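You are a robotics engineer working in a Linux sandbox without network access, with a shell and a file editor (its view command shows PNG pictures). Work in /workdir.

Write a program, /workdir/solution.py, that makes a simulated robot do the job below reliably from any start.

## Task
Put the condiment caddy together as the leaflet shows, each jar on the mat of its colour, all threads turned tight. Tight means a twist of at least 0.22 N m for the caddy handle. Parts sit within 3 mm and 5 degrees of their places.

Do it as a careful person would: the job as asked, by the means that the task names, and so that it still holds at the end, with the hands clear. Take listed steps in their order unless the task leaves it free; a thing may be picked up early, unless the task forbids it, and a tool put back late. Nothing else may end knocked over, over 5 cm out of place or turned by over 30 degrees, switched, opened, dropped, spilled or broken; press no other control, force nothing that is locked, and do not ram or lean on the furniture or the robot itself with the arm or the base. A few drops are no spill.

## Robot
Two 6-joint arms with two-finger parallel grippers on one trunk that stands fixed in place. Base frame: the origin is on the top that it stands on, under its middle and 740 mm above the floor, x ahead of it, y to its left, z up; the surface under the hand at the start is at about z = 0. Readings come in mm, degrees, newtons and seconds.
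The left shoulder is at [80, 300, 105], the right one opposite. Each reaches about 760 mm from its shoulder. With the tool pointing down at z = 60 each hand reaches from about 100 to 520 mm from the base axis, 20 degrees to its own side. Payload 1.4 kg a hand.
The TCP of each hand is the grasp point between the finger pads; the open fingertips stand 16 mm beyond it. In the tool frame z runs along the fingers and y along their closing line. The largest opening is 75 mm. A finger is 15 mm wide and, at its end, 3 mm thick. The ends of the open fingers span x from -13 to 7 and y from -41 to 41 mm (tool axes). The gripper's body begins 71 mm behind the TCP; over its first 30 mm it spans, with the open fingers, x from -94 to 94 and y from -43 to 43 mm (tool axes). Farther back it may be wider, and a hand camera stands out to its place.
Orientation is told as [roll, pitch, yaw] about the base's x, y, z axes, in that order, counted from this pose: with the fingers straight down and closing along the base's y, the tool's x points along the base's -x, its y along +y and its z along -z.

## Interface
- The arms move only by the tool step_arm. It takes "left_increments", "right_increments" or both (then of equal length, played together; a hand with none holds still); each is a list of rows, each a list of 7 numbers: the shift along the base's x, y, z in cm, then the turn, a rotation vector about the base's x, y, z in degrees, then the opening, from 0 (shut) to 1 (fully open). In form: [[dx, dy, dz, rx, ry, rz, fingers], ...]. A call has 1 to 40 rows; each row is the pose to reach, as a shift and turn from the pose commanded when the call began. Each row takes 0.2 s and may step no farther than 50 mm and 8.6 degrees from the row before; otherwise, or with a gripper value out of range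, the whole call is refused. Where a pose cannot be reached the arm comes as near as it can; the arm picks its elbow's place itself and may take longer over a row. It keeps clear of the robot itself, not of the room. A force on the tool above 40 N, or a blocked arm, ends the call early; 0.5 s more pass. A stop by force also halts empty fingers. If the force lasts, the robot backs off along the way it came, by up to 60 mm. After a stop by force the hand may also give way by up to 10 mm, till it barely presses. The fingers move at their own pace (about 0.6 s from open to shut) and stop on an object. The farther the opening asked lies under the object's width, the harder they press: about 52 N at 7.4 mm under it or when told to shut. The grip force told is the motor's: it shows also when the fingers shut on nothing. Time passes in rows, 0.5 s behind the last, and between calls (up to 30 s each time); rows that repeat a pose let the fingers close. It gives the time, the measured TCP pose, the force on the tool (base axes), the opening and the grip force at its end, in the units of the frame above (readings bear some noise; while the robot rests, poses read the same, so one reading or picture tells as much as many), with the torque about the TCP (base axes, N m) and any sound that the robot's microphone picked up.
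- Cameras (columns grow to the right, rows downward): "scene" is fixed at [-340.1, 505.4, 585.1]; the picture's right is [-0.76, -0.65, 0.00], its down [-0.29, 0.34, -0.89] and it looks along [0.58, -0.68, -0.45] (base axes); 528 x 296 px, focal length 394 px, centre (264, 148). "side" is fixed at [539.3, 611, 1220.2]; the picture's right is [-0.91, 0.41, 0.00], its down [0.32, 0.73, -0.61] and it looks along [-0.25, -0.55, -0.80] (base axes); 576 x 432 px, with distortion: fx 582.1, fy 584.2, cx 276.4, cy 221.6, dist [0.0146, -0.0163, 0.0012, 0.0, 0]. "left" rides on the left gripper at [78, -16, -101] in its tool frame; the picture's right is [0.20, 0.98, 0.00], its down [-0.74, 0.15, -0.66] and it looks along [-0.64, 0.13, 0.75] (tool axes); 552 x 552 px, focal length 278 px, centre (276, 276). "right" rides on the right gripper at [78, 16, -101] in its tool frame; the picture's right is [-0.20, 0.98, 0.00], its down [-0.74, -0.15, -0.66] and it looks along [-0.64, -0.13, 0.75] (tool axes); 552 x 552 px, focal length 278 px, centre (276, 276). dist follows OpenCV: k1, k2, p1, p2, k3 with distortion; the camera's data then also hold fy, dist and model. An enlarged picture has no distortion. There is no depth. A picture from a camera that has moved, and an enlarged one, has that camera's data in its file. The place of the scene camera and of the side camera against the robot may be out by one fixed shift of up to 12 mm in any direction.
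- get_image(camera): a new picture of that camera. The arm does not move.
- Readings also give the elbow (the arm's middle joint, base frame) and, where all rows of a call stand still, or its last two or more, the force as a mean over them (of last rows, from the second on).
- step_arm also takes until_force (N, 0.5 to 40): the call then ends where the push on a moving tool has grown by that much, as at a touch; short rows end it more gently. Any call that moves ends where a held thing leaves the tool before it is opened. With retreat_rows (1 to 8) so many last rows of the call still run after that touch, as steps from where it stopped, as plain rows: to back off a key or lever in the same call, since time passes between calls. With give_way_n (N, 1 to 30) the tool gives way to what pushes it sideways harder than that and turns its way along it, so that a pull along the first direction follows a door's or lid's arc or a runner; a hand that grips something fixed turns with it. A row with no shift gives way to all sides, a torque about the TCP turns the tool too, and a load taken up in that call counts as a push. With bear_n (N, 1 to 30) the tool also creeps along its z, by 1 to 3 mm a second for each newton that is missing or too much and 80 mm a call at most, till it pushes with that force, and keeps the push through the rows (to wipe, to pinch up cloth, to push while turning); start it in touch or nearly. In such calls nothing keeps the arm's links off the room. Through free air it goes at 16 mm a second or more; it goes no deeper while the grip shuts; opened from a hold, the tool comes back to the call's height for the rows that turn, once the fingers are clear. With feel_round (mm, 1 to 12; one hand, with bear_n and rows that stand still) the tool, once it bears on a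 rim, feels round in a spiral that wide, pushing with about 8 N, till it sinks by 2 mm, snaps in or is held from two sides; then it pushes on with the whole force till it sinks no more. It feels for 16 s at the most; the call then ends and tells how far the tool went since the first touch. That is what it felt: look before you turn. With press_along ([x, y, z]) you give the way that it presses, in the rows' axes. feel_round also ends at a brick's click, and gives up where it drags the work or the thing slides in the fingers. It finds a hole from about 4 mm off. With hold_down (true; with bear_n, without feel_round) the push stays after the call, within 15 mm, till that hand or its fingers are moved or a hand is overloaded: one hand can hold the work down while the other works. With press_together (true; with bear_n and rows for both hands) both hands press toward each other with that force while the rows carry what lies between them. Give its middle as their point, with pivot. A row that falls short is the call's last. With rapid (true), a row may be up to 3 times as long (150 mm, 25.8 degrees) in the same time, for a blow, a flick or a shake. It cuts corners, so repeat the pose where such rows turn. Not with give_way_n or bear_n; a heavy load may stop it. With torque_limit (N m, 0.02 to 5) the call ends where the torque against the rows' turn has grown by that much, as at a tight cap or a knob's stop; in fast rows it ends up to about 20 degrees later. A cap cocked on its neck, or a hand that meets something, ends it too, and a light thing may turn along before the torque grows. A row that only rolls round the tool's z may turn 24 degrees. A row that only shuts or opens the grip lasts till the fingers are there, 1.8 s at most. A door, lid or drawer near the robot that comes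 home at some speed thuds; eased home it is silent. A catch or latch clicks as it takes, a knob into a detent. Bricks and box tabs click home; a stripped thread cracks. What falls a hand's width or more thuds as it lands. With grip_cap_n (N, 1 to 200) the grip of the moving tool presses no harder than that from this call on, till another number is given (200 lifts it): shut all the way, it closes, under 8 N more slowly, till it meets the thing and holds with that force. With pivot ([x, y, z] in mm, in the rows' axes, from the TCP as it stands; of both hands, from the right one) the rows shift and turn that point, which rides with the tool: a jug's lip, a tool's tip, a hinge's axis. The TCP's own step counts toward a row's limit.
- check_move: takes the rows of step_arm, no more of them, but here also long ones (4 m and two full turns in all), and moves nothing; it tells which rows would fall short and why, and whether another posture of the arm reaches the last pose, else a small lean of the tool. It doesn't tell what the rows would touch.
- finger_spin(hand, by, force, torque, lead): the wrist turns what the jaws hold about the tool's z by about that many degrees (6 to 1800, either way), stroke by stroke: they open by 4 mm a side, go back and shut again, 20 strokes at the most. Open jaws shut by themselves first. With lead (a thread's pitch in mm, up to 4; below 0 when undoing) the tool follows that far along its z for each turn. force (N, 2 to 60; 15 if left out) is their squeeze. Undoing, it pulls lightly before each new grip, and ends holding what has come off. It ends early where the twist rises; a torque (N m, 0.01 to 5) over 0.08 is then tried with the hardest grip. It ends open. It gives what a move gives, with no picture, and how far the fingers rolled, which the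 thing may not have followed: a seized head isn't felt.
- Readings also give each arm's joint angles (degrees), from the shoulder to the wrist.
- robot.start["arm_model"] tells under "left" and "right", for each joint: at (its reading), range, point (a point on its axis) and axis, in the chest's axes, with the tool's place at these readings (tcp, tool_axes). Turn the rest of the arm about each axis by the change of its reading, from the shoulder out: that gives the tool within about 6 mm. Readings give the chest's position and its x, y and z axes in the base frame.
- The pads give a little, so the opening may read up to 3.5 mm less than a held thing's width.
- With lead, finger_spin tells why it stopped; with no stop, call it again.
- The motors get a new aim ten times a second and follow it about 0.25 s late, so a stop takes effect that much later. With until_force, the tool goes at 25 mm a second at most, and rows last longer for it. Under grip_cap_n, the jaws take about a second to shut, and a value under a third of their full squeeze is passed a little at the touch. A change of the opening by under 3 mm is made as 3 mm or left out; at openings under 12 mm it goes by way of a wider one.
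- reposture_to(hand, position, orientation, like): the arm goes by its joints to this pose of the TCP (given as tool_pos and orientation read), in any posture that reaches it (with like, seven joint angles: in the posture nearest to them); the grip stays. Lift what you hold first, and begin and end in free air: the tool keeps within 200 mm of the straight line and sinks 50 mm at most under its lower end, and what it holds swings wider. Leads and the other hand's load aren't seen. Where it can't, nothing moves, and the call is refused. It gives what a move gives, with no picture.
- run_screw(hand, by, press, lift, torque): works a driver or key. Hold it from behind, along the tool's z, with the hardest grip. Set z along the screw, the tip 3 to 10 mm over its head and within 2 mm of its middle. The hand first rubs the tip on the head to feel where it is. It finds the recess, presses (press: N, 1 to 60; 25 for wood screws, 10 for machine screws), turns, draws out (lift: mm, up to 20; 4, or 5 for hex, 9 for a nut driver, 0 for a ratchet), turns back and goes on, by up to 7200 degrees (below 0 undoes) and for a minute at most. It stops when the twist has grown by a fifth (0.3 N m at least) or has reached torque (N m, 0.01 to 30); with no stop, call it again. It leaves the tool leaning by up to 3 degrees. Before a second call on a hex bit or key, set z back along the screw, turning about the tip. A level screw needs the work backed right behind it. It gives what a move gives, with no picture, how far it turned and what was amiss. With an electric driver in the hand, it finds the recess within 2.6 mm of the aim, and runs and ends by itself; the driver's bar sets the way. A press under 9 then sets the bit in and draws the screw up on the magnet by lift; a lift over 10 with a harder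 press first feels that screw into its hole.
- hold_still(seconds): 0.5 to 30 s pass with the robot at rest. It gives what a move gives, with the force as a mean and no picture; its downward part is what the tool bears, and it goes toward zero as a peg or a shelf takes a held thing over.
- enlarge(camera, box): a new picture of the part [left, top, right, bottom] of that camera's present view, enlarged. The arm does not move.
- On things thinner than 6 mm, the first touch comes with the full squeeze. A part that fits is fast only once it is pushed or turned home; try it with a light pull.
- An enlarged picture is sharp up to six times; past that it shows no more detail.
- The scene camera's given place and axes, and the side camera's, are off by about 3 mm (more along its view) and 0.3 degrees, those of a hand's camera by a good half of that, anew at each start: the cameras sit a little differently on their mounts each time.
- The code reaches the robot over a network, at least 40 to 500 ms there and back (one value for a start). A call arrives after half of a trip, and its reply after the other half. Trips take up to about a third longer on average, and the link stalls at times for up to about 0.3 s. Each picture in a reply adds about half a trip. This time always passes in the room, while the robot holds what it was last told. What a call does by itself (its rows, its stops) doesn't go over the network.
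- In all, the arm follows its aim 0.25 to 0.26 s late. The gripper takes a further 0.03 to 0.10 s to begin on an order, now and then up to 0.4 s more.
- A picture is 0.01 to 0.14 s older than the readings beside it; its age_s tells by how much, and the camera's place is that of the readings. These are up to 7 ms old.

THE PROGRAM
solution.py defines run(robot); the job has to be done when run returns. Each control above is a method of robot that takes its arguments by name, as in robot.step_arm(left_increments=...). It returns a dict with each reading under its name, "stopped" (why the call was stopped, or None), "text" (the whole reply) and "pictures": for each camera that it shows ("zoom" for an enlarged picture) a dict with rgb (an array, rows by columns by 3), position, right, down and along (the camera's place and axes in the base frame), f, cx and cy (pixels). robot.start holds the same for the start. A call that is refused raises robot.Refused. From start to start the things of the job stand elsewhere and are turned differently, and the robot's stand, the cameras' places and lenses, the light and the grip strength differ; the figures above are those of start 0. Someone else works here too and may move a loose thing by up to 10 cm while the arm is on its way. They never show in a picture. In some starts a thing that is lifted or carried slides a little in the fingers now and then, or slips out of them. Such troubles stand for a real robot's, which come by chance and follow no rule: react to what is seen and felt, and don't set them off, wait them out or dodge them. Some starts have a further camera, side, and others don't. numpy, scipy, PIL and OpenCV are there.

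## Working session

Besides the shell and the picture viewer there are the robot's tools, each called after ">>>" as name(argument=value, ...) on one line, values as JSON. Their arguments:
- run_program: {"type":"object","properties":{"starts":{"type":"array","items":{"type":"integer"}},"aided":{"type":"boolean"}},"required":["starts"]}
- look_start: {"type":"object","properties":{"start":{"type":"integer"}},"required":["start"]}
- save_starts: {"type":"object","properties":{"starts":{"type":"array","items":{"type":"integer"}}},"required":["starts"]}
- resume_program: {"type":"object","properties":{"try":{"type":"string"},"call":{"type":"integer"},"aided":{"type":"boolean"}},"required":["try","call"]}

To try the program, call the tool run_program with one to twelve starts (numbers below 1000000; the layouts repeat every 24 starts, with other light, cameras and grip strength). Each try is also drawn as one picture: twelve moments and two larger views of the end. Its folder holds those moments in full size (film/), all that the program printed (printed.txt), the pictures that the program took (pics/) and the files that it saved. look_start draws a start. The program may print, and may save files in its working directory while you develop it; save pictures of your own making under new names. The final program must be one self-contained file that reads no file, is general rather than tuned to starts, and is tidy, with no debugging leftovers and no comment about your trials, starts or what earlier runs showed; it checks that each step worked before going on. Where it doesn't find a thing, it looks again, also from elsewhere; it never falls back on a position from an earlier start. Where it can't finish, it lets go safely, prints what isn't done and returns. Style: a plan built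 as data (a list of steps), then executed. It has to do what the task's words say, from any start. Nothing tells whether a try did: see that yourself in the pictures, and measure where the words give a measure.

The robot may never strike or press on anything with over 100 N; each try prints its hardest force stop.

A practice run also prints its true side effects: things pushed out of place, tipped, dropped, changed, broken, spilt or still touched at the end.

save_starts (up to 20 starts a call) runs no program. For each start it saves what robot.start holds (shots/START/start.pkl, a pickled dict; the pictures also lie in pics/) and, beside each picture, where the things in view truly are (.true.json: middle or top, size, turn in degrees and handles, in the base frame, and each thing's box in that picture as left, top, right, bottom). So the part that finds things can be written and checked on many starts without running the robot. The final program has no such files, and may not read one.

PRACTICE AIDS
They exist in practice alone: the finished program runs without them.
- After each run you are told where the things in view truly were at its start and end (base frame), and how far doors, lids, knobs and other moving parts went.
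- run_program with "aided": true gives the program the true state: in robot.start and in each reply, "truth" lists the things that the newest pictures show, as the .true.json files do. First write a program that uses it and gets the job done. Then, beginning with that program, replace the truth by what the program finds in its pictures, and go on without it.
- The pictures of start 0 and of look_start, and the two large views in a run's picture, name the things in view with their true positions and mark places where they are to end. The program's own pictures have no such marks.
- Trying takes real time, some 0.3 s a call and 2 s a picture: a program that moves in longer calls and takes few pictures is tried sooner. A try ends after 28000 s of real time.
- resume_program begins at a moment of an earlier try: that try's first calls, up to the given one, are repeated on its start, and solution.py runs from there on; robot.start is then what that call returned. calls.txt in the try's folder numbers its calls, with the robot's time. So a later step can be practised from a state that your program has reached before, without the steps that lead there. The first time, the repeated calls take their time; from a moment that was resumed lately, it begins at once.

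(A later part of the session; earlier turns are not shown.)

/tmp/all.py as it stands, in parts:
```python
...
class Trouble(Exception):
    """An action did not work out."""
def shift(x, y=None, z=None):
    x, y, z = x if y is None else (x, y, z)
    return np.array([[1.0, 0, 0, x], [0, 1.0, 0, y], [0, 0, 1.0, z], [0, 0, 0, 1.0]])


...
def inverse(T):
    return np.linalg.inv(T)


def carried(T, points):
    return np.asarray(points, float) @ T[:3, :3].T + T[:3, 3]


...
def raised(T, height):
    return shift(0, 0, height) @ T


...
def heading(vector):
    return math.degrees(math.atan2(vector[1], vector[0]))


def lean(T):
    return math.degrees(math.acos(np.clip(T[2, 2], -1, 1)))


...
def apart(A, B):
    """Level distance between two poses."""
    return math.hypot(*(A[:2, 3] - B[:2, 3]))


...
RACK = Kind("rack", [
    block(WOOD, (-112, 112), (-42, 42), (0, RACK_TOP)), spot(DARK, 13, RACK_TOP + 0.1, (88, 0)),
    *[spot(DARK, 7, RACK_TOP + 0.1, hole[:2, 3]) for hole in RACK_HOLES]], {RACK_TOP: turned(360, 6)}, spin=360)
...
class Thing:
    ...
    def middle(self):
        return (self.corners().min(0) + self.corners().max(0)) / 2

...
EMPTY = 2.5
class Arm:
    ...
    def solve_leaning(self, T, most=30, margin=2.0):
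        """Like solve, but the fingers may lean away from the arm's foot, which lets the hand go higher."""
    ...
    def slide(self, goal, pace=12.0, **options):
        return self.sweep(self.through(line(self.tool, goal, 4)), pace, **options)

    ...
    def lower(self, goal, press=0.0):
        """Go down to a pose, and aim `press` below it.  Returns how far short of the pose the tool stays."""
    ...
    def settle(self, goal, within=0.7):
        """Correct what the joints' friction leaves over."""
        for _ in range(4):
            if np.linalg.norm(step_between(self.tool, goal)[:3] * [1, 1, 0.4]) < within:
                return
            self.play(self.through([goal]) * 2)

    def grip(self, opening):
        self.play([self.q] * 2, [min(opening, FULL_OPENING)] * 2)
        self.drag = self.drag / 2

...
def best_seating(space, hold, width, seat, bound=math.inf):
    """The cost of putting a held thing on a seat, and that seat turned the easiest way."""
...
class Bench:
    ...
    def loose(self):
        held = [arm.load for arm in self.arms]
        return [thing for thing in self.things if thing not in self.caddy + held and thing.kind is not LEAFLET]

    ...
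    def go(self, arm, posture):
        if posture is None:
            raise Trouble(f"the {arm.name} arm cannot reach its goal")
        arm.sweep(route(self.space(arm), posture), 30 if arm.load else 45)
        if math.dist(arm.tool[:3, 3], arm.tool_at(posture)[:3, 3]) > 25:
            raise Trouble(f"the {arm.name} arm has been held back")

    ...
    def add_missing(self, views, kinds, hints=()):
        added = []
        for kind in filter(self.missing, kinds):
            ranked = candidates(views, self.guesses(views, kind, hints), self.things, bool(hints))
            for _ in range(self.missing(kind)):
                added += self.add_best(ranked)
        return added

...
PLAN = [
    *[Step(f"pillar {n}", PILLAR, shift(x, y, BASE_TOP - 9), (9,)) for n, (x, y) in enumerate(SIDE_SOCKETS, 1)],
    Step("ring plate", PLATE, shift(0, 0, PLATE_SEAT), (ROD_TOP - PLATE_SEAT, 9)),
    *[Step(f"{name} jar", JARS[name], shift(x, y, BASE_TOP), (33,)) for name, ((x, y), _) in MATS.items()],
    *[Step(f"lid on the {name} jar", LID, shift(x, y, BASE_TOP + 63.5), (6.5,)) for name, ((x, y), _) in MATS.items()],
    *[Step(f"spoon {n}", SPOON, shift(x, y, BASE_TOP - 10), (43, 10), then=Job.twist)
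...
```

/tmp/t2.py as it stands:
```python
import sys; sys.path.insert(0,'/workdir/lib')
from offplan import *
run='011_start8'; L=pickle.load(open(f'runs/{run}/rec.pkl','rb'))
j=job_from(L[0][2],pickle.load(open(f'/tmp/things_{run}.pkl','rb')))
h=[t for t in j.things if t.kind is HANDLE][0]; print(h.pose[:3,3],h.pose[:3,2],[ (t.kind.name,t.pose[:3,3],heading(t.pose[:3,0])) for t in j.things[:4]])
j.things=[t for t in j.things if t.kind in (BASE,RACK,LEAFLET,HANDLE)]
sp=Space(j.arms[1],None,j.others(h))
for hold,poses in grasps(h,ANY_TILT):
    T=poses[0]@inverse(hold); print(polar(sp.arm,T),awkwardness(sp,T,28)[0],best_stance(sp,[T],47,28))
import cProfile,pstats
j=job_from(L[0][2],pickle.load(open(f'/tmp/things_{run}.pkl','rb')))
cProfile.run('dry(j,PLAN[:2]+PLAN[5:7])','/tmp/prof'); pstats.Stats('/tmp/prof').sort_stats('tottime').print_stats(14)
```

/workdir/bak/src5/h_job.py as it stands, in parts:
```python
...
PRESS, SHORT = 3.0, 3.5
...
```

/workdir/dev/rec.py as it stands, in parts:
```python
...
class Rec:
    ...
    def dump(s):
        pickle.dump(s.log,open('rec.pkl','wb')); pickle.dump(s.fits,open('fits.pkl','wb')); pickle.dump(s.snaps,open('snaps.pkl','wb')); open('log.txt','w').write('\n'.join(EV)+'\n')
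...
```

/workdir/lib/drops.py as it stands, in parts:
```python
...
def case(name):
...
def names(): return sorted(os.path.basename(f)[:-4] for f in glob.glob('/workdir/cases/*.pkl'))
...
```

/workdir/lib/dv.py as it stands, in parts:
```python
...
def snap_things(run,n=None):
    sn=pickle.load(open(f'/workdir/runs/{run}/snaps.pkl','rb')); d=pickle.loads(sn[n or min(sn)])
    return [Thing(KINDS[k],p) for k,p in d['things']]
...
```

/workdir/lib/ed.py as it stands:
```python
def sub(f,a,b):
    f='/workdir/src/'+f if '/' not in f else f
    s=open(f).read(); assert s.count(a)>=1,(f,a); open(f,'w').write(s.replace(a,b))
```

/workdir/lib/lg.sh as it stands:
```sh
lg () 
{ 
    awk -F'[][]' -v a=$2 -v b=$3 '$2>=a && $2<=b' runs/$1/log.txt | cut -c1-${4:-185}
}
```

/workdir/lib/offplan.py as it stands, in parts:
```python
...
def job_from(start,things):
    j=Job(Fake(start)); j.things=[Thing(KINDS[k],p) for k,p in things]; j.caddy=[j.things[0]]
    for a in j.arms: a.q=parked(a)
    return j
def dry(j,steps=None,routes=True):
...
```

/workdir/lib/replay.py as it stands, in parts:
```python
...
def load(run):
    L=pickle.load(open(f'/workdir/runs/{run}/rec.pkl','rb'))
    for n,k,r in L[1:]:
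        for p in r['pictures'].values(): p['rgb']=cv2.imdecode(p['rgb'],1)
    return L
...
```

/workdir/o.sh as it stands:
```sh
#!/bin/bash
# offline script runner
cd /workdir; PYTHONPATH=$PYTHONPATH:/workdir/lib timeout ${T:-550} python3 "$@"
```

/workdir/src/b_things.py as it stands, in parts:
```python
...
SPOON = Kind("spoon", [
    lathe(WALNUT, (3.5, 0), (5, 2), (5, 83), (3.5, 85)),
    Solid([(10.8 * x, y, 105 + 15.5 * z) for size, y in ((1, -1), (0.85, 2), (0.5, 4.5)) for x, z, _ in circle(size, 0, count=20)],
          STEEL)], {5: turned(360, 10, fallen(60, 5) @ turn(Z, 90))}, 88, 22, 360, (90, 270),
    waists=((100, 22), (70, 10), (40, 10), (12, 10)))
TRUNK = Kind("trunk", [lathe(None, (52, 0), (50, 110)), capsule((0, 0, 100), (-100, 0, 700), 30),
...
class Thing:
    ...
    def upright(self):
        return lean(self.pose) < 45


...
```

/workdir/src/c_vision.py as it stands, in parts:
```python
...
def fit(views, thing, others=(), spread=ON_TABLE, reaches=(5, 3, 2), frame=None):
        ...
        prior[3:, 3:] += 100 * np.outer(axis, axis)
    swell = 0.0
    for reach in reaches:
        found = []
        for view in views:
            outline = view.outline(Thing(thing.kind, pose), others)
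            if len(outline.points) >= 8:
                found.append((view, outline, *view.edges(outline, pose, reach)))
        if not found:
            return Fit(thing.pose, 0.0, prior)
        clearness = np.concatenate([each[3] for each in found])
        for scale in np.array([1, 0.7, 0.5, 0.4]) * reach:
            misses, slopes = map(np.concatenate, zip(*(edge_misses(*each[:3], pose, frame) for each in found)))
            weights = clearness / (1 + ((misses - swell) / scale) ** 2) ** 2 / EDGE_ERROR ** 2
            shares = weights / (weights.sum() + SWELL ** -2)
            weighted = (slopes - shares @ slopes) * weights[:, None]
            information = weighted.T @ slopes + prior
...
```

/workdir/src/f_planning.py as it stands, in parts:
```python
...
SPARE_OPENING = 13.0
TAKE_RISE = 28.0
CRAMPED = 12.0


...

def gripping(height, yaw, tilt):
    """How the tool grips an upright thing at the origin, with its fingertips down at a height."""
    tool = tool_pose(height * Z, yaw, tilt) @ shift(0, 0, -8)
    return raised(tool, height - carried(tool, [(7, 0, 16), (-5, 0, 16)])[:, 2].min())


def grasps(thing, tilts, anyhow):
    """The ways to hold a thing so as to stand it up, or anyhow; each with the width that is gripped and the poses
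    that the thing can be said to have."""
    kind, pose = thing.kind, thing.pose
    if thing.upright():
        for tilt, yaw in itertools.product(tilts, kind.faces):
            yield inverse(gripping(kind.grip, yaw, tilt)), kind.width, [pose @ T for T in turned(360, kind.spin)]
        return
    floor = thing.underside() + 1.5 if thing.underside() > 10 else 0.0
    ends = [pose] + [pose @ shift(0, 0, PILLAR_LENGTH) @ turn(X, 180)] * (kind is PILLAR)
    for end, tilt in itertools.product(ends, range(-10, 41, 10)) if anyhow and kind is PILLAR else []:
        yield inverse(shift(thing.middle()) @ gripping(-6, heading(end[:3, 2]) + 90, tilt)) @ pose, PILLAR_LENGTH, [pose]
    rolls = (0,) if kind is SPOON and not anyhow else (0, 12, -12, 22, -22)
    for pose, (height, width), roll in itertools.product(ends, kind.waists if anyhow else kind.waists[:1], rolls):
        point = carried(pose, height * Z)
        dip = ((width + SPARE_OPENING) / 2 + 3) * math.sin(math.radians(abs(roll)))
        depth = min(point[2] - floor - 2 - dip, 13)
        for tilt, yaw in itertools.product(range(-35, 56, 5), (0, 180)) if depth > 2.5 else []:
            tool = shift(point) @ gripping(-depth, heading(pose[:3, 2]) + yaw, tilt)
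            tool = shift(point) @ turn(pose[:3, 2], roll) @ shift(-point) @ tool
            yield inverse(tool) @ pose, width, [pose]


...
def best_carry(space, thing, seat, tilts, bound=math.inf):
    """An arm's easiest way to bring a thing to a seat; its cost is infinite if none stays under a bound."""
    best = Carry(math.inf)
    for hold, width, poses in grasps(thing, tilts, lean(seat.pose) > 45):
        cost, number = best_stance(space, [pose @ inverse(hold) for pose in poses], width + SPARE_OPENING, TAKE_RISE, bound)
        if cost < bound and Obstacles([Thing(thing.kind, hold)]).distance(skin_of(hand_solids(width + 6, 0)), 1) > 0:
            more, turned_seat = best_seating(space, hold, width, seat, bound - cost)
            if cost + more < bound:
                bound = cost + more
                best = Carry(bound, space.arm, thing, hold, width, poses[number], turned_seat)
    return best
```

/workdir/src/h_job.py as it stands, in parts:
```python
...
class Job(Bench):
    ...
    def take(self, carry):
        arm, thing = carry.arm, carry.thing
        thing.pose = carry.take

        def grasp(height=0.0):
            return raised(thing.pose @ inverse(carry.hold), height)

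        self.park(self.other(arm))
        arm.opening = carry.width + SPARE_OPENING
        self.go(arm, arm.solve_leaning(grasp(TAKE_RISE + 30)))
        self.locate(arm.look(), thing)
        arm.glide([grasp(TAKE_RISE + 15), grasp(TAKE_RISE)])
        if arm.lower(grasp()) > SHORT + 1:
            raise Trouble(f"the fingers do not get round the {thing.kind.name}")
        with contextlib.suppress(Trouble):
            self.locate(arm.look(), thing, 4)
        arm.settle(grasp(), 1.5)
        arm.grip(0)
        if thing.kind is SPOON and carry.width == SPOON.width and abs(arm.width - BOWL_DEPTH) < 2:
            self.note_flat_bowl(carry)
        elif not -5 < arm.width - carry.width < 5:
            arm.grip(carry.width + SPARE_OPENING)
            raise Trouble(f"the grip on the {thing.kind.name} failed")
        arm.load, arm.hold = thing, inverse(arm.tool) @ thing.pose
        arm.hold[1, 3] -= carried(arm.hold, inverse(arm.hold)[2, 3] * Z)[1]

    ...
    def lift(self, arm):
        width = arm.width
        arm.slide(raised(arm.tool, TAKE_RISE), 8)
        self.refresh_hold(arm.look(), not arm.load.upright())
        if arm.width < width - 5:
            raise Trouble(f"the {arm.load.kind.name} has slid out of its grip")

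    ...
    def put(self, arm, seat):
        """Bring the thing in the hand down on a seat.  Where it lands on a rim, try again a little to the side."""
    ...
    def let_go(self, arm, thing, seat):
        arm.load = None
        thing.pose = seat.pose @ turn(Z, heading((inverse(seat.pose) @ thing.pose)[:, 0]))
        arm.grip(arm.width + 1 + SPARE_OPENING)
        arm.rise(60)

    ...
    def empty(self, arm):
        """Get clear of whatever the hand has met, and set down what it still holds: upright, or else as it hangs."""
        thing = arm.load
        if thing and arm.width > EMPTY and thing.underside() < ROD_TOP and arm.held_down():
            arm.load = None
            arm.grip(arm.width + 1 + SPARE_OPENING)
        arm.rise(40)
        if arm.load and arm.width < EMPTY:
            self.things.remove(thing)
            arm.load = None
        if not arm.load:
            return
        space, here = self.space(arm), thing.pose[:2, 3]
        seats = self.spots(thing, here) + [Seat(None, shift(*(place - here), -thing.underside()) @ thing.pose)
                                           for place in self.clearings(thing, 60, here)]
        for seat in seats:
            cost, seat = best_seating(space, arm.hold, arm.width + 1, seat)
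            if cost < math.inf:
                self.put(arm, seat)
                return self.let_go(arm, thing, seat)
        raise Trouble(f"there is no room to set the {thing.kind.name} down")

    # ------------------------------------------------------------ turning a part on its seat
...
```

```bash
cd /workdir && . lib/lg.sh; lg 031_start106 390 408 175 | grep -v "cand \|stock\|shown\|   + "; cat dev/t2.py; cat lib/drops.py | head -60; cat lib/offplan.py; cat lib/dryall.py
```

```text
[390] CARRY spoon 3  r 23.0 [ 379. -363.] [244.  44.  15.   0.] [330. 117. -76.   0.] spot [ 354. -462.]
[391]     r 21 rows  at [ 283.8 -397.9   82.3] miss [ 0.5  0.8  5.   0.6  0.1 -0.2] F [-0.9  1.  -0.5] T [-1.  2. -6.] w35.0 
[392]   fit#78 spoon  q0.69 moved [ 0.6  1.1  0.1 -0.   0.   0.2] at [ 379.6 -362.4    8.4] err [-0.5  0.7  2.9] tilt 90 yaw 179
[393]     r 5 rows  at [ 282.9 -396.9   46.8] miss [-1.   1.  -0.6 -0.1  0.1  0.2] F [ 1.4 -0.7  1.3] T [4. 0. 3.] w35.0 
[394]     r 8 rows {'until_force': 12.0} at [ 285.2 -399.5   18.2] miss [ 1.3 -1.7 -1.2 -0.1 -0.2  0.1] F [0.8 0.1 0.8] T [4. 1. 1.] w35.0 
[395]   fit#79 spoon  q0.65 moved [-0.6 -0.7  0.1  0.   0.   0.3] at [ 379.1 -363.1    8.5] err [-0.9 -0.2  3. ] tilt 90 yaw 180
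[396]     r 2 rows  at [ 283.4 -397.4   18.2] miss [-0.1  1.6 -1.4  0.1  0.3  0. ] F [ 2.5 -1.   1.7] T [ 2. -2.  4.] w35.0 
[397]     r 2 rows  at [ 281.7 -400.2   19.4] miss [-1.8 -1.2 -0.1  0.3  0.1 -0.2] F [-0.7  0.1 -0.8] T [-1.  0. -5.] w35.0 
[398]     r 2 rows  at [ 283.9 -398.1   20.5] miss [ 0.4  0.9  1.  -0.2 -0.1 -0. ] F [-1.2  0.6 -0.7] T [0. 1. 4.] w35.0 
[399]     r 2 rows  at [ 284.3 -397.7   20.8] miss [ 0.4  0.4  0.3 -0.2  0.   0.1] F [0.6 0.4 0.5] T [-1.  0. -1.] w4.8 
[401] TRUTHMOVE condiment spoon [ 325. -384.   36.] 86
[401]     r 6 rows  at [ 283.9 -398.2   48.5] miss [-0.4 -0.5 -0.3  0.   0.1 -0.2] F [-0.1 -0.1 -1.4] T [4. 0. 0.] w4.8 
[402]   fit#80 spoon held q0.00 moved [-0. -0.  0. -0.  0.  0.] at [ 378.4 -363.    35.9] err [-2.2  1.5 -1. ] tilt 86 yaw 176 | STEADY [0. 0. 0. 0. 0. 0.] err [-2.2  1.5 -1. 
[403] TRUTHMOVE condiment spoon [ 367. -462.  125.] 7
[403]     r 25 rows  at [ 360.5 -448.   167.2] miss [ 6.5  0.2 13.2  1.2 -6.   0.3] F [-1.1 -2.8  3.9] T [  1. -21.   2.] w4.8 
[404]   fit#81 spoon held q0.24 moved [ 0.  -0.5  2.3  0.2  0.   1.5] at [ 371.5 -459.6   69. ] err [-1.   0.4  3.9] tilt 7 yaw 1 | STEADY [0. 0. 0. 0. 0. 0.] err [-1.6  0.4  
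[404]   fit#82 rack  q0.79 moved [-0.1  2.1 -0.   0.   0.  -0.1] at [ 377.6 -508.2    1.4] 
[405] TRUTHMOVE condiment spoon [ 438. -262.   71.] 10
[405]     r 8 rows  at [ 368.  -442.9  159.7] miss [ 14.    3.2  21.8   0.7 -10.1   0.2] F [-1.4 -6.1  9.5] T [ -2. -56.   4.] w4.8 
[406] TROUBLE the right arm refused a move: row 1 steps farther than a row can; nothing moved
[407] TRUTHMOVE condiment spoon [ 274. -284.   71.] 12
[407]     r 6 rows  at [ 367.3 -442.9  165.9] miss [-0.7  0.  -5.8 -0.   0.4 -0. ] F [ 1. -4.  7.] T [  4. -60.  -2.] w4.8 
[408]     r 5 rows  at [ 353.3 -444.3  186.6] miss [-13.9  -1.4 -19.3  -0.9  10.3  -0.1] F [ 0.8 -2.   2.9] T [  6. -17.   0.] w4.8 
def run(robot):
    robot,job,label=restore(robot,'014_start0',320)
    def f():
        for step in PLAN[-5:]: job.do(step)
        for a in job.arms: job.park(a)
    guarded(robot,f)
from dv import *
import re,os
TN={'ring plate':'ring plate','pillar':'brass pillar','lid':'jar lid','spoon':'condiment spoon','red jar':'chilli flake jar','white jar':'sugar jar','brown jar':'fish sauce jar'}
def build(run,span=70):
    """cases of a stress run, as small pickles"""
    L=pickle.load(open(f'/workdir/runs/{run}/rec.pkl','rb')); sn=pickle.load(open(f'/workdir/runs/{run}/snaps.pkl','rb'))
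    log=open(f'/workdir/runs/{run}/log.txt').read()
    for n,s in sn.items():
        d=pickle.loads(s)
        if d['label']!='dropped': continue
        k=[a['load'] for a in d['arms'] if a['load'] is not None][0]
        ends=[int(m) for m in re.findall(r'\[(\d+)\] (?:CARRY|TROUBLE no|FAILED)',log) if int(m)>n]
        end=ends[0] if ends else max(L)
        state=None; shots=[]; truth=[]
        for m in range(n,end+1):
            r=L[m][2]
            if 'left_tool_pos' in r: state={a:b for a,b in r.items() if a not in('pictures','truth','text')}
            for c,p in r['pictures'].items(): shots.append((m,c,p,state))
            for t in r.get('truth') or []:
                if m>n+1: truth=[x for x in truth if np.linalg.norm(np.subtract(x['centre'],t['centre']))>8]+[t]
        os.makedirs('/workdir/cases',exist_ok=True)
        pickle.dump(dict(snap=d,k=k,shots=shots,truth=truth),open(f'/workdir/cases/{run}_{n}.pkl','wb'))
def case(name):
    c=pickle.load(open(f'/workdir/cases/{name}.pkl','rb')); d=c['snap']
    job=Job(Fake(c['shots'][0][3])); job.things=[Thing(KINDS[k],p) for k,p in d['things']]; job.caddy=[job.things[i] for i in d['caddy']]
    for a,s in zip(job.arms,d['arms']): a.errors=s['errors']
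    lost=job.things.pop(c['k']); V=[]
    for m,cam,p,state in c['shots']:
        a=job.arms[cam=='right']; a.read(state); v=View(a,{**p,'rgb':cv2.imdecode(p['rgb'],1)[:,:,::-1]}); v.n=m; V.append(v)
    tr=[t for t in c['truth'] if t['name']==TN.get(lost.kind.name) and all(np.linalg.norm(o.middle()-t['centre'])>9 for o in job.things if o.kind is lost.kind)]
    return job,lost,V,(tr[0] if tr else None)
def names(): return sorted(os.path.basename(f)[:-4] for f in glob.glob('/workdir/cases/*.pkl'))
if __name__=='__main__':
    for r in sys.argv[1:]: build(os.path.basename(r))
import sys; sys.path.insert(0,'/workdir/lib')
from dv import *
def job_from(start,things):
    j=Job(Fake(start)); j.things=[Thing(KINDS[k],p) for k,p in things]; j.caddy=[j.things[0]]
    for a in j.arms: a.q=parked(a)
    return j
def dry(j,steps=None,routes=True):
    tot=time.time()
    for step in steps or PLAN:
        for n in range(4):
            seat=Seat(j.caddy[0],step.seat,step.rims,ROUND if step.then else step.kind.spin,bool(step.then)); t=time.time()
            try: c=j.choose(step,seat)
            except Trouble as e: print('  !!',step.text,e); break
            a=c.arm; tk=c.take@inverse(c.hold); pt=c.seat.pose@inverse(c.hold); t1=time.time()-t; t=time.time(); note=''
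            if routes:
                try:
                    j.other(a).q=parked(j.other(a)); a.opening=a.width=c.width+13
                    q=a.solve_leaning(raised(tk,58)); route(j.space(a),q); a.q=a.solve(raised(tk,28)); a.load=c.thing; a.hold=c.hold; a.opening=a.width=c.width
                    q=a.solve_leaning(raised(pt,c.seat.rims[0]+24)); route(j.space(a),q)
                except Trouble as e: note='!! '+str(e)
                a.load=None; q=a.solve_leaning(raised(pt,60)); a.q=q if q is not None else a.solve_leaning(raised(pt,38))
            home=c.seat.support is j.caddy[0]
            print('  ',step.text[:16].ljust(16),a.name[0],'%.1f'%c.cost,polar(a,tk)[[1,3,4]].round(),polar(a,pt)[[1,3,4]].round(),'' if home else f'spot {c.seat.pose[:2,3].round()}','%.1fs %.1fs'%(t1,time.time()-t),note,flush=True)
            c.thing.pose=c.seat.pose
            if home: j.caddy.append(c.thing); break
    print('  total %.0fs'%(time.time()-tot))
import sys; sys.path.insert(0,'/workdir/lib')
from offplan import *
st=pickle.load(open('/workdir/shots/0/start.pkl','rb'))
for run in sys.argv[2:]:
    print(run); th=snap_things(run); j=job_from(st,[(t.kind.name,t.pose) for t in th]); k=int(sys.argv[1])
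    for step in PLAN[:k]:
        t=[t for t in j.loose() if t.kind is step.kind][0]; t.pose=j.caddy[0].pose@step.seat; j.caddy.append(t)
    dry(j,PLAN[k:])
```

```bash
cd /workdir && cp -r src bak/src10 && cat > /tmp/e.py <<'E'
import sys; sys.path.insert(0,'/workdir/lib')
from ed import sub
sub('b_things.py',"waists=((100, 22), (70, 10), (40, 10), (12, 10)))","waists=((68, 10), (40, 10), (12, 10)))")
sub('f_planning.py',"""def gripping(height, yaw, tilt):""",'''def opening_for(width):
    return width + min(SPARE_OPENING, width - 3)


def gripping(height, yaw, tilt):''')
sub('f_planning.py',"""    rolls = (0,) if kind is SPOON and not anyhow else (0, 12, -12, 22, -22)
    for pose, (height, width), roll in itertools.product(ends, kind.waists if anyhow else kind.waists[:1], rolls):
        point = carried(pose, height * Z)
        dip = ((width + SPARE_OPENING) / 2 + 3) * math.sin(math.radians(abs(roll)))
        depth = min(point[2] - floor - 2 - dip, 13)
        for tilt, yaw in itertools.product(range(-35, 56, 5), (0, 180)) if depth > 2.5 else []:""",
"""    waists = kind.waists if anyhow else kind.waists[:1]
    for pose, (height, width), roll in itertools.product(ends, waists, (0, 12, -12, 22, -22)):
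        point = carried(pose, height * Z)
        dip = (opening_for(width) / 2 + 3) * math.sin(math.radians(abs(roll)))
        depth = min(point[2] - floor - SINK - dip, 13)
        for tilt, yaw in itertools.product(range(-35, 56, 5), (0, 180)) if depth + SINK > 2 else []:""")
sub('f_planning.py',"TAKE_RISE = 28.0\n","TAKE_RISE = 28.0\nSINK = 2.0\n")
sub('f_planning.py',"[pose @ inverse(hold) for pose in poses], width + SPARE_OPENING, TAKE_RISE, bound)","[pose @ inverse(hold) for pose in poses], opening_for(width), TAKE_RISE, bound)")
sub('h_job.py',"""        arm.opening = carry.width + SPARE_OPENING
        self.go(arm, arm.solve_leaning(grasp(TAKE_RISE + 30)))""","""        arm.opening = opening_for(carry.width)
        self.go(arm, arm.solve_leaning(grasp(TAKE_RISE + 30)))""")
sub('h_job.py',"""        if arm.lower(grasp()) > SHORT + 1:""","""        if arm.lower(grasp(), sink) > SHORT + 1:""")
sub('h_job.py',"""        arm.settle(grasp(), 1.5)""","""        arm.settle(grasp(-sink), 1.5)""")
sub('h_job.py',"""        thing.pose = carry.take
""","""        thing.pose = carry.take
        sink = 0.0 if thing.upright() else SINK
""")
sub('h_job.py',"""            arm.grip(carry.width + SPARE_OPENING)
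            raise""","""            arm.grip(opening_for(carry.width))
            raise""")
E
python3 /tmp/e.py; ./o.sh lib/drops.py runs/031_start96 runs/031_start99 runs/031_start101 runs/031_start106; cat > /tmp/a.py <<'E'
from offplan import *
from drops import *
for name in names():
    c=pickle.load(open(f'/workdir/cases/{name}.pkl','rb'))
    if c['snap']['things'][c['k']][0]!='spoon': continue
    job,lost,V,tr=case(name)
    if not tr or tr['tilt']<60: continue
    print(name,tr['centre'],tr.get('yaw'),carried(inverse(job.caddy[0].pose),tr['centre']).round(),flush=True)
    job.add_missing(V[:8],[SPOON],[lost]); sp=job.things[-1]
    if sp.kind is not SPOON or sp.upright(): print('  not found'); continue
    pickle.dump(([(t.kind.name,t.pose) for t in job.things],[job.things.index(t) for t in job.caddy],[a.errors for a in job.arms]),open(f'/tmp/ly_{name}.pkl','wb'))
E
T=560 ./o.sh /tmp/a.py
```

```text
026_start24_540 [435.0, -436.0, 31.0] 45.0 [ 115. -173.   31.]
  not found
026_start28_651 [297.0, -438.0, 5.0] 23.0 [315. -76.   3.]
026_start33_518 [355.0, 177.0, 5.0] 6.0 [122. -45.   5.]
026_start34_537 [363.0, -358.0, 5.0] -120.0 [169.  14.   4.]
026_start34_582 [197.0, -289.0, 23.0] 85.0 [  90. -148.   24.]
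030_start74_889 [277.0, -60.0, 5.0] -179.0 [218. -31.   7.]
030_start80_1264 [343.0, -258.0, 33.0] -97.0 [ -29. -151.   36.]
031_start101_180 [316.0, -416.0, 5.0] -83.0 [140.   7.   5.]
031_start101_354 [464.0, -159.0, 5.0] 3.0 [-109.  167.    5.]
```

```bash
cd /workdir && sed -i "s/^for name in names():/import os\nfor name in names():\n    if not name.startswith('031') or os.path.exists(f'\/tmp\/ly_{name}.pkl'): continue/" /tmp/a.py && (T=560 ./o.sh /tmp/a.py > /tmp/a.out 2>&1 &) ; cat > lib/lying.py <<'E'
from offplan import *
st=pickle.load(open('/workdir/shots/0/start.pkl','rb'))
files=[f for f in sorted(glob.glob('/tmp/ly_*.pkl')) if len(sys.argv)<2 or any(a in f for a in sys.argv[1:])]
for f in files:
    th,cad,err=pickle.load(open(f,'rb')); j=job_from(st,th); j.caddy=[j.things[i] for i in cad]
    for a,e in zip(j.arms,err): a.errors=e
    ups=[t for t in j.loose() if t.kind is SPOON and t.upright()]
    free=[s for s in PLAN if s.kind is SPOON and all(apart(t.pose,j.caddy[0].pose@s.seat)>10 for t in j.caddy+ups)]
    for t in ups:
        if apart(t.pose,j.caddy[0].pose)>125: t.pose=j.caddy[0].pose@free.pop(0).seat
        j.caddy.append(t)
    print(f[8:-4],[(t.middle().round(),round(lean(t.pose))) for t in j.loose() if t.kind is SPOON],flush=True)
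    dry(j,free[:1])
E
T=560 ./o.sh lib/lying.py; cat /tmp/a.out
```

```text
026_start28_651 [(array([ 296., -438.,    7.]), 90)]
   spoon 4          r 9.1 [263. -39.  50.] [ 298. -102.  -40.] spot [ 360. -322.] 16.0s 0.5s 
   spoon 4          r 3.5 [300.  76.  10.] [317.  -3.  10.]  0.3s 0.5s 
  total 17s
026_start33_518 [(array([353., 176.,   6.]), 88)]
   spoon 4          l 5.9 [348. -53. -20.] [390. -56. -18.] spot [174. -78.] 168.1s 3.1s !! the left arm finds no clear way
   spoon 4          r 9.7 [318.  -9. -15.] [393.   4.  75.] spot [356. -21.] 22.6s 0.8s 
   spoon 4          r 2.4 [404. -13.  20.] [443.  -2.  20.]  0.5s 0.3s 
  total 195s
026_start34_537 [(array([ 362., -357.,    4.]), 90)]
   spoon 4          r 1.5 [300. -19.  -5.] [384.   3.  -5.] spot [300.  82.] 14.3s 1.1s 
   spoon 4          l 12.8 [344. -65. -20.] [439.   6.  70.]  20.0s 0.9s 
  total 36s
026_start34_582 [(array([ 363., -357.,    5.]), 90), (array([ 192., -293.,    5.]), 90)]
   spoon 3          r 1.6 [301. -19.  -5.] [384.   3.  -5.] spot [300.  82.] 42.3s 1.2s 
   spoon 3          r 8.3 [378.   3.  40.] [356. -98. -50.] spot [ 355. -503.] 30.8s 0.7s 
   spoon 3          r 3.1 [357.  80.  20.] [404.   5.  20.]  1.4s 0.6s 
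  total 77s
030_start74_889 [(array([276., -59.,   6.]), 90)]
   spoon 4          r 9.1 [313.  45.  45.] [ 405. -102.  -45.] spot [356. -20.] 17.8s 0.7s 
   spoon 4          l 2.5 [434. -13.  20.] [183. -13.  20.]  0.3s 0.7s 
  total 20s
030_start80_1264 [(array([ 343., -253.,   33.]), 98), (array([307.,  24.,  33.]), 114)]
031_start101_354 [464.0, -159.0, 5.0] 3.0 [-109.  167.    5.]
031_start106_211 [324.0, -385.0, 5.0] 111.0 [193. -29.   3.]
031_start96_181 [433.0, -254.0, 5.0] -176.0 [115.   9.   5.]
031_start96_282 [199.0, -241.0, 5.0] 177.0 [-119.   27.    5.]
031_start99_187 [383.0, -27.0, 5.0] -8.0 [  -2. -166.    5.]
031_start99_276 [250.0, -182.0, 5.0] -80.0 [-178.  -63.    6.]
031_start99_520 [441.0, -278.0, 5.0] 4.0 [-239. -267.    7.]
```

```bash
cd /workdir && ls /tmp/ly_*; (T=560 ./o.sh lib/lying.py start96 start106 > /tmp/a.out 2>&1 &) ; T=560 ./o.sh lib/lying.py start99 start101; sleep 5; cat /tmp/a.out
```

```text
/tmp/ly_026_start28_651.pkl
/tmp/ly_026_start33_518.pkl
/tmp/ly_026_start34_537.pkl
/tmp/ly_026_start34_582.pkl
/tmp/ly_030_start74_889.pkl
/tmp/ly_030_start80_1264.pkl
/tmp/ly_031_start101_180.pkl
/tmp/ly_031_start101_354.pkl
/tmp/ly_031_start106_211.pkl
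/tmp/ly_031_start96_181.pkl
/tmp/ly_031_start96_282.pkl
/tmp/ly_031_start99_187.pkl
/tmp/ly_031_start99_276.pkl
031_start101_180 [(array([ 317., -417.,    7.]), 91)]
   spoon 4          r 11.1 [272.  33.  45.] [ 362. -120.  -47.] spot [ 376. -492.] 12.3s 0.7s 
   spoon 4          r 1.2 [369.  51.  10.] [184.   0.  10.]  0.2s 0.6s 
  total 14s
031_start101_354 [(array([ 467., -159.,    5.]), 89)]
   spoon 4          r 9.8 [426.  77.  40.] [ 336. -100.  -49.] spot [ 363. -453.] 18.3s 0.9s 
   spoon 4          r 1.4 [338.  62.  10.] [184.   0.  10.]  0.2s 0.6s 
  total 20s
031_start99_187 [(array([385., -26.,   4.]), 89)]
   spoon 4          l 3.4 [453. -53.  20.] [354.   2.  21.] spot [480. 230.] 22.6s 0.8s 
   spoon 4          l 14.0 [353.   2.  35.] [ 591. -119.  -55.] spot [ 356. -221.] 7.8s 2.1s !! the left arm finds no clear way
   spoon 4          r 0.9 [306. -30.  10.] [307.   7.  10.]  0.3s 0.4s 
  total 34s
031_start99_276 [(array([385., -27.,   6.]), 88), (array([381., -30.,  15.]), 90)]
   spoon 3          l 15.8 [470. -50.  -5.] [386.   2.  -3.] spot [479. 230.] 221.2s 1.2s 
   spoon 3          l 13.8 [353.   2.  35.] [ 590. -119.  -55.] spot [ 355. -221.] 32.2s 0.4s 
   spoon 3          r 0.6 [306. -30.  -0.] [246.   5.   0.]  0.4s 0.5s 
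  total 256s
031_start106_211 [(array([ 322., -385.,   11.]), 91)]
   spoon 4          r 10.2 [264.  40.  50.] [ 362. -100.  -40.] spot [ 402. -420.] 18.1s 0.7s 
   spoon 4          r 1.7 [363.  79.  10.] [266.   5.  10.]  0.3s 0.6s 
  total 20s
031_start96_181 [(array([ 431., -253.,    5.]), 90)]
   spoon 4          r 10.4 [332.  -2. -15.] [570.   6.  71.] spot [420. 150.] 127.6s 1.3s 
  !! spoon 4 no hand can bring a spoon to its place
  total 253s
031_start96_282 [(array([ 431., -253.,    5.]), 90), (array([ 197., -241.,    5.]), 90)]
   spoon 3          r 13.2 [143.  68.  40.] [383. -96. -50.] spot [ 356. -545.] 31.5s 0.9s 
   spoon 3          r 1.5 [384.  70.  10.] [208.  -3.  10.]  1.8s 2.0s 
  total 36s
```

```bash
cd /workdir && cat > /tmp/e.py <<'E'
import sys; sys.path.insert(0,'/workdir/lib')
from ed import sub
sub('h_job.py',"""        width = arm.width
        arm.slide(raised(arm.tool, TAKE_RISE), 8)
""","""        width, up = arm.width, arm.load.pose[:3, 2] if arm.load.upright() else Z
        arm.slide(shift(TAKE_RISE * up) @ arm.tool, 8)
""")
sub('h_job.py',"""        for seat in seats:
            cost, seat = best_seating(space, arm.hold, arm.width + 1, seat)
            if cost < math.inf:
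                self.put(arm, seat)
                return self.let_go(arm, thing, seat)
        raise Trouble(f"there is no room to set the {thing.kind.name} down")""","""        for seat in seats:
            cost, seat = best_seating(space, arm.hold, arm.width + 1, seat)
            if cost < math.inf and arm.width > EMPTY:
                with contextlib.suppress(Trouble):
                    self.put(arm, seat)
                    return self.let_go(arm, thing, seat)
        raise Trouble(f"the {thing.kind.name} could not be set down")""")
E
python3 /tmp/e.py; cat > /tmp/a.py <<'E'
from offplan import *
st=pickle.load(open('/workdir/shots/0/start.pkl','rb'))
import re
for run in sorted(glob.glob('/workdir/runs/022_*')+glob.glob('/workdir/runs/029_*')):
    run=run.split('/')[-1]
    try: th=snap_things(run)
    except Exception as e: continue
    b=th[0]; r=[t for t in th if t.kind is RACK][0]
    print(run,'base',b.pose[:2,3].round(),round(heading(b.pose[:3,0])),'rack',r.pose[:2,3].round(),round(heading(r.pose[:3,0])))
E
./o.sh /tmp/a.py; ./o.sh lib/dryall.py 13 029_start57 029_start59
```

```text
022_start0 base [ 318. -266.] 1 rack [ 380. -510.] -90
022_start1 base [371. -54.] 75 rack [ 378. -309.] -91
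022_start11 base [ 250. -273.] 84 rack [ 365. -545.] -84
022_start2 base [316. 156.] -90 rack [ 380. -110.] -90
022_start3 base [222.   4.] 79 rack [ 381. -311.] -90
022_start5 base [ 302. -277.] -87 rack [ 415. -532.] -70
022_start7 base [ 295. -222.] -85 rack [ 379. -511.] -90
022_start8 base [ 315. -116.] -2 rack [ 378. -356.] -87
022_start9 base [234. 220.] 1 rack [ 384. -112.] -90
029_start49 base [371. -54.] 76 rack [ 379. -309.] -90
029_start50 base [316. 155.] -90 rack [ 379. -110.] -90
029_start55 base [ 294. -223.] -85 rack [ 381. -510.] -90
029_start56 base [ 315. -115.] -2 rack [ 380. -356.] -86
029_start57 base [234. 220.] 1 rack [ 381. -111.] -90
029_start59 base [ 250. -272.] 84 rack [ 366. -545.] -84
029_start57
   spoon 1          l 9.2 [468.  44.  30.] [251.  31.  30.]  3.0s 0.6s 
   spoon 2          r 9.8 [373. -24.  30.] [505.   1.  30.]  2.7s 0.4s 
   spoon 3          r 14.2 [413. -35.  50.] [601.  10.  50.]  4.1s 0.3s 
   spoon 4          r 2.6 [394. -29.  20.] [444.  -2.  20.]  0.4s 0.3s 
   handle           r 8.3 [ 319. -123.  -35.] [254.   6.  51.] spot [150. -60.] 12.6s 0.6s 
   handle           l 3.0 [367.   1.  30.] [187.  -4.  30.]  0.1s 0.6s 
  total 26s
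029_start59
   spoon 1          r 8.3 [377.  37.  10.] [164.  -6.  10.]  2.5s 0.4s 
   spoon 2          r 2.0 [354.  31.  10.] [296.   4.  10.]  1.2s 1.6s 
   spoon 3          r 23.1 [432.  46.  30.] [106. -27.  30.]  5.4s 0.5s 
   spoon 4          r 4.8 [404.  40.  28.] [267. -23.  30.]  0.6s 0.3s 
   handle           r 9.1 [331.  31. -15.] [413.   1.  71.] spot [270.  60.] 9.8s 0.9s 
   handle           r 2.9 [413.   0.  30.] [188.   1.  30.]  0.1s 0.3s 
  total 24s
```

```bash
cd /workdir && for r in 57 59; do echo == $r; grep "CARRY spoon\|CRANK\|TROUBLE\|spoon  q.*yaw" runs/029_start$r/log.txt | sed -n '/CARRY spoon 1/,$p' | cut -c1-170 | head -40; done; ls runs/029_start59 runs/029_start59/film; cat start0/pics/000_side.true.json 2>/dev/null | head -30; python3 - <<'E'
import json
d=json.load(open('/workdir/shots/0/pics/000_side.true.json'))
print(d.keys()); 
for t in d['things'][:20]: print(t)
E
```

```text
== 57
[340] CARRY spoon 1  l 8.1 [404. -22.] [470.  43.  19.  -0.] [252.   0.  20.   0.] 
[343]   fit#118 spoon  q0.92 moved [-0.2  0.1 -0.   0.2 -0.9  0. ] at [404.9 -20.5   8.8] err [ 0.9 -0.4  0. ] tilt 0 yaw 0
[346]   fit#120 spoon  q0.88 moved [ 0.1 -0.1  0.  -0.3 -0.  -0. ] at [405.5 -20.2   9.1] err [1.5 0.3 0.3] tilt 0 yaw 0
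[356] CRANK -110 105
[360]   fit#127 spoon  q0.85 moved [-0.1  0.1  0.   0.  -0.6  0. ] at [314.4 304.   12.5] err [-1.3 -0.3  0.7] tilt 0 yaw 0
[360] CARRY spoon 2  r 9.6 [ 406. -146.] [375. -24.  30.   1.] [506.   2.  30.   1.] 
[363]   fit#129 spoon  q0.80 moved [-0.1  0.4 -0.  -0.7 -0.5 -0. ] at [ 403.3 -145.6    8.1] err [-0.8  0.5 -0.7] tilt 0 yaw 0
[366]   fit#131 spoon  q0.71 moved [ 0.1  0.   0.   0.2  0.3 -0. ] at [ 403.9 -145.2    7.6] err [ 0.   1.  -1.1] tilt 0 yaw 0
[377] CRANK -60 50
[381]   fit#138 spoon  q0.61 moved [-0.2  0.1  0.  -0.2  0.9 -0. ] at [314.7 139.7  11.4] err [-0.2 -1.4 -0.4] tilt 0 yaw 1
[381] CARRY spoon 3  r 14.0 [ 404. -103.] [391. -30.  50.   0.] [600.  10.  51.   0.] 
[383]   fit#140 spoon  q0.83 moved [ 0.1 -0.2  0.  -0.4  0.1 -0. ] at [ 404.3 -104.9    7.6] err [ 0.5 -0.9 -1.2] tilt 0 yaw -0
[386]   fit#142 spoon  q0.75 moved [ 0.   0.1  0.1 -0.2 -0.  -0. ] at [ 403.8 -103.4    7.3] err [-0.1  0.8 -1.5] tilt 0 yaw -0
[393] TROUBLE the ring plate is not where it should be
[397] TROUBLE the rack is not where it should be
[434] CARRY spoon 3  r 17.6 [406. -22.] [440.  52.  49.  -0.] [601.   9.  51.   0.] 
[436] TROUBLE the rack is not where it should be
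[459] CARRY spoon 3  l 19.9 [406. -21.] [469. -47.  30.   0.] [87. 16. 30.  1.] 
[462]   fit#154 spoon  q0.60 moved [-0.1 -0.3  0.   1.2  0.   0. ] at [406.4 -22.7   8.2] err [ 1.1 -3.3 -0.6] tilt 0 yaw 1
[465]   fit#156 spoon  q0.68 moved [-0.4 -0.2  0.1  0.2 -0.1  0. ] at [405.1 -23.1   9. ] err [-0.4 -3.9  0.2] tilt 0 yaw 1
[476] CRANK 0 15
[481]   fit#163 spoon  q0.67 moved [-0.   0.2  0.   0.2 -0.  -0. ] at [148.7 301.5  12.6] err [-1.9 -0.9  0.8] tilt 0 yaw 1
[481] CARRY spoon 4  r 2.9 [405. -64.] [414. -35.  21.  -0.] [443.  -2.  21.   1.] 
[484]   fit#165 spoon  q0.87 moved [-0.1  0.1  0.  -0.  -0.1 -0. ] at [405.5 -62.6   8.5] err [ 0.7 -0.4 -0.3] tilt 0 yaw -0
[487]   fit#167 spoon  q0.86 moved [ 0.1  0.   0.1  0.1  0.5 -0. ] at [406. -63.   8.] err [ 1.6 -0.8 -0.8] tilt 0 yaw -0
[497] CRANK -75 65
[501]   fit#174 spoon  q0.75 moved [-0.4  0.2  0.  -0.7 -0.2 -0. ] at [153.8 137.3  10.6] err [ 0.9 -1.8 -1.2] tilt 0 yaw -0
[534] CRANK -55 65
== 59
[410] CARRY spoon 1  r 8.4 [ 394. -578.] [433.  46.  20.   0.] [164.  39.  20.  -0.] 
[412]   fit#117 spoon  q0.80 moved [-0.1 -0.1 -0.  -0.1 -0.2 -0. ] at [ 392.8 -578.     8.7] err [ 0.7 -0.6 -0. ] tilt 0 yaw -0
[415]   fit#119 spoon  q0.81 moved [ 0.1 -0.  -0.  -0.2  0.4  0. ] at [ 393.5 -576.9    8.7] err [ 1.7  0.5 -0.1] tilt 0 yaw -0
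[427] CRANK -120 45
[435]   fit#126 spoon  q0.65 moved [-0.3  0.1  0.   0.1  0.6  0. ] at [ 176.4 -181.    10.8] err [ 1.7  1.8 -0.9] tilt 0 yaw -3
[435] CARRY spoon 2  r 7.5 [ 385. -493.] [377.  37.  10.   0.] [295. -11.  10.   0.] 
[437]   fit#128 spoon  q0.86 moved [-0.1 -0.4  0.  -0.1  0.1 -0. ] at [ 384.3 -495.1    8.8] err [ 0.2 -1.3  0. ] tilt 0 yaw -0
[440]   fit#130 spoon  q0.91 moved [-0.2  0.  -0.   0.   0.  -0. ] at [ 384.  -495.1    8.5] err [-0.1 -1.4 -0.3] tilt 0 yaw -0
[453] CRANK -105 120
[461]   fit#137 spoon  q0.82 moved [ 0.4 -0.   0.  -0.1  1.   0. ] at [ 339.7 -199.    10.8] err [ 1.2  1.2 -1. ] tilt 0 yaw -1
[461] CARRY spoon 3  r 17.9 [ 379. -454.] [351.  32.  30.   0.] [105. -27.  30.   0.] 
[463]   fit#139 spoon  q0.96 moved [-0.   0.1 -0.  -0.   0.1 -0. ] at [ 379.2 -452.7    8.6] err [ 0.5 -1.2 -0.1] tilt 0 yaw -0
[466]   fit#141 spoon  q0.93 moved [ 0.1  0.   0.1  0.   0.3 -0. ] at [ 378.8 -452.2    8.6] err [ 0.4 -0.8 -0.2] tilt 0 yaw -0
[481] CRANK -25 5
[486]   fit#150 spoon  q0.80 moved [ 0.5  0.2 -0.  -0.4  0.3  0. ] at [ 158.3 -345.9   11.7] err [-0.2  0.7 -0.1] tilt 0 yaw -1
[486] CARRY spoon 4  r 6.5 [ 385. -532.] [403.  40.  28.   3.] [265. -23.  30.  -0.] 
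[488]   fit#152 spoon  q0.80 moved [ 0.4 -2.1  0.  -1.6  1.6  0. ] at [ 385.9 -535.     4.2] err [ 1.5 -1.1 -4.8] tilt 0 yaw -2
[491]   fit#154 spoon  q0.79 moved [ 0.7 -0.9  0.2 -0.4  2.  -0. ] at [ 386.9 -534.8    4.4] err [ 4.5 -0.  -4.8] tilt 0 yaw -2
[502] CRANK -70 115
[510]   fit#161 spoon  q0.67 moved [ 0.4  0.  -0.  -0.4  0.1  0. ] at [ 322.7 -364.7   10.9] err [-0.1 -1.5 -0.9] tilt 0 yaw -1
[555] CRANK -60 60
runs/029_start59:
calls.txt
film
film.png
fits.pkl
log.txt
pics
printed.txt
rec.pkl
snaps.pkl
solution.py

runs/029_start59/film:
00_0s.png
01_42s.png
02_72s.png
03_144s.png
04_191s.png
05_298s.png
06_377s.png
07_558s.png
08_687s.png
09_947s.png
10_1120s.png
11_1266s.png
dict_keys(['time_s', 'things'])
{'name': 'caddy base', 'centre': [318.0, -266.0, 42.0], 'size': [200.0, 200.0, 83.0], 'yaw': 1.0, 'tilt': 0, 'foot_top_z': [0.0, 83.0], 'box': [168, 191, 269, 279]}
{'name': 'ring plate', 'centre': [491.0, 63.0, 12.0], 'size': [188.0, 188.0, 23.0], 'yaw': -71.0, 'tilt': 0, 'foot_top_z': [0.0, 23.0], 'box': [136, 317, 253, 433]}
{'name': 'brass pillar', 'centre': [187.0, -257.0, 22.0], 'size': [18.0, 18.0, 44.0], 'yaw': -134.0, 'tilt': 0, 'foot_top_z': [0.0, 44.0], 'box': [262, 210, 269, 222]}
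{'name': 'condiment spoon', 'centre': [404.0, -420.0, 69.0], 'size': [22.0, 10.0, 121.0], 'yaw': -90.0, 'tilt': 0, 'foot_top_z': [8.0, 129.0], 'box': [159, 171, 169, 199]}
{'name': 'chilli flake jar', 'centre': [110.0, -533.0, 35.0], 'size': [52.0, 52.0, 70.0], 'yaw': 102.0, 'tilt': 0, 'foot_top_z': [0.0, 70.0], 'box': [243, 121, 261, 149]}
{'name': 'jar lid', 'centre': [369.0, -741.0, 15.0], 'size': [53.0, 53.0, 30.0], 'yaw': 48.0, 'tilt': 0, 'foot_top_z': [0.0, 30.0], 'box': [138, 115, 155, 129]}
{'name': 'brass pillar', 'centre': [241.0, -418.0, 22.0], 'size': [18.0, 18.0, 44.0], 'yaw': 95.0, 'tilt': 0, 'foot_top_z': [0.0, 44.0], 'box': [221, 174, 228, 186]}
{'name': 'condiment spoon', 'centre': [404.0, -462.0, 69.0], 'size': [22.0, 10.0, 121.0], 'yaw': -90.0, 'tilt': 0, 'foot_top_z': [8.0, 129.0], 'box': [154, 160, 162, 188]}
{'name': 'sugar jar', 'centre': [168.0, 82.0, 35.0], 'size': [52.0, 52.0, 70.0], 'yaw': -160.0, 'tilt': 0, 'foot_top_z': [0.0, 70.0], 'box': [321, 301, 346, 336]}
{'name': 'jar lid', 'centre': [207.0, 249.0, 15.0], 'size': [53.0, 53.0, 30.0], 'yaw': 147.0, 'tilt': 0, 'foot_top_z': [0.0, 30.0], 'box': [339, 383, 364, 409]}
{'name': 'brass pillar', 'centre': [313.0, -404.0, 22.0], 'size': [18.0, 18.0, 44.0], 'yaw': -60.0, 'tilt': 0, 'foot_top_z': [0.0, 44.0], 'box': [197, 186, 205, 198]}
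{'name': 'condiment spoon', 'centre': [404.0, -504.0, 69.0], 'size': [22.0, 10.0, 121.0], 'yaw': -90.0, 'tilt': 0, 'foot_top_z': [8.0, 129.0], 'box': [150, 148, 158, 177]}
{'name': 'fish sauce jar', 'centre': [257.0, -71.0, 35.0], 'size': [52.0, 52.0, 70.0], 'yaw': -120.0, 'tilt': 0, 'foot_top_z': [0.0, 70.0], 'box': [259, 262, 281, 295]}
{'name': 'jar lid', 'centre': [269.0, 87.0, 15.0], 'size': [53.0, 53.0, 30.0], 'yaw': -106.0, 'tilt': 0, 'foot_top_z': [0.0, 30.0], 'box': [281, 331, 305, 353]}
{'name': 'brass pillar', 'centre': [381.0, -667.0, 22.0], 'size': [18.0, 18.0, 44.0], 'yaw': 85.0, 'tilt': 0, 'foot_top_z': [0.0, 44.0], 'box': [145, 130, 153, 142]}
{'name': 'condiment spoon', 'centre': [404.0, -546.0, 69.0], 'size': [22.0, 10.0, 121.0], 'yaw': -90.0, 'tilt': 0, 'foot_top_z': [8.0, 129.0], 'box': [145, 138, 153, 167]}
```

```bash
cd /workdir && cat > lib/endtruth.py <<'E'
import sys,pickle,numpy as np
for run in sys.argv[1:]:
    L=pickle.load(open(f'/workdir/runs/{run}/rec.pkl','rb')); last=[]
    for n in sorted(L):
        for t in L[n][2].get('truth') or []:
            last=[x for x in last if not(x['name']==t['name'] and np.linalg.norm(np.subtract(x['centre'],t['centre']))<12)]+[t]
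    b=[t for t in last if t['name']=='caddy base'][-1]; print(run,b['centre'],b['yaw'])
    for t in last:
        if t['name']=='condiment spoon' and 70<t['centre'][2]<76 and np.hypot(*np.subtract(t['centre'],b['centre'])[:2])<125: print('  ',t['centre'],(t['yaw']-b['yaw']+180)%360-180,t['tilt'])
E
python3 lib/endtruth.py 029_start57 029_start59; ls start0/pics; ls pics | head -50
```

```text
029_start57 [234.0, 221.0, 42.0] 1.0
   [315.0, 304.0, 72.0] -1.0 0
   [153.0, 139.0, 72.0] 0.0 0
   [151.0, 301.0, 72.0] 104.0 0
   [317.0, 141.0, 72.0] -1.0 0
029_start59 [249.0, -273.0, 42.0] 84.0
   [159.0, -346.0, 72.0] 113.0 0
   [339.0, -200.0, 72.0] 1.0 0
   [323.0, -362.0, 72.0] 1.0 0
   [175.0, -183.0, 72.0] 2.0 0
000_left.json
000_left.png
000_right.json
000_right.png
000_scene.json
000_scene.png
000_side.json
000_side.png
m1.png
m2.png
m3.png
```

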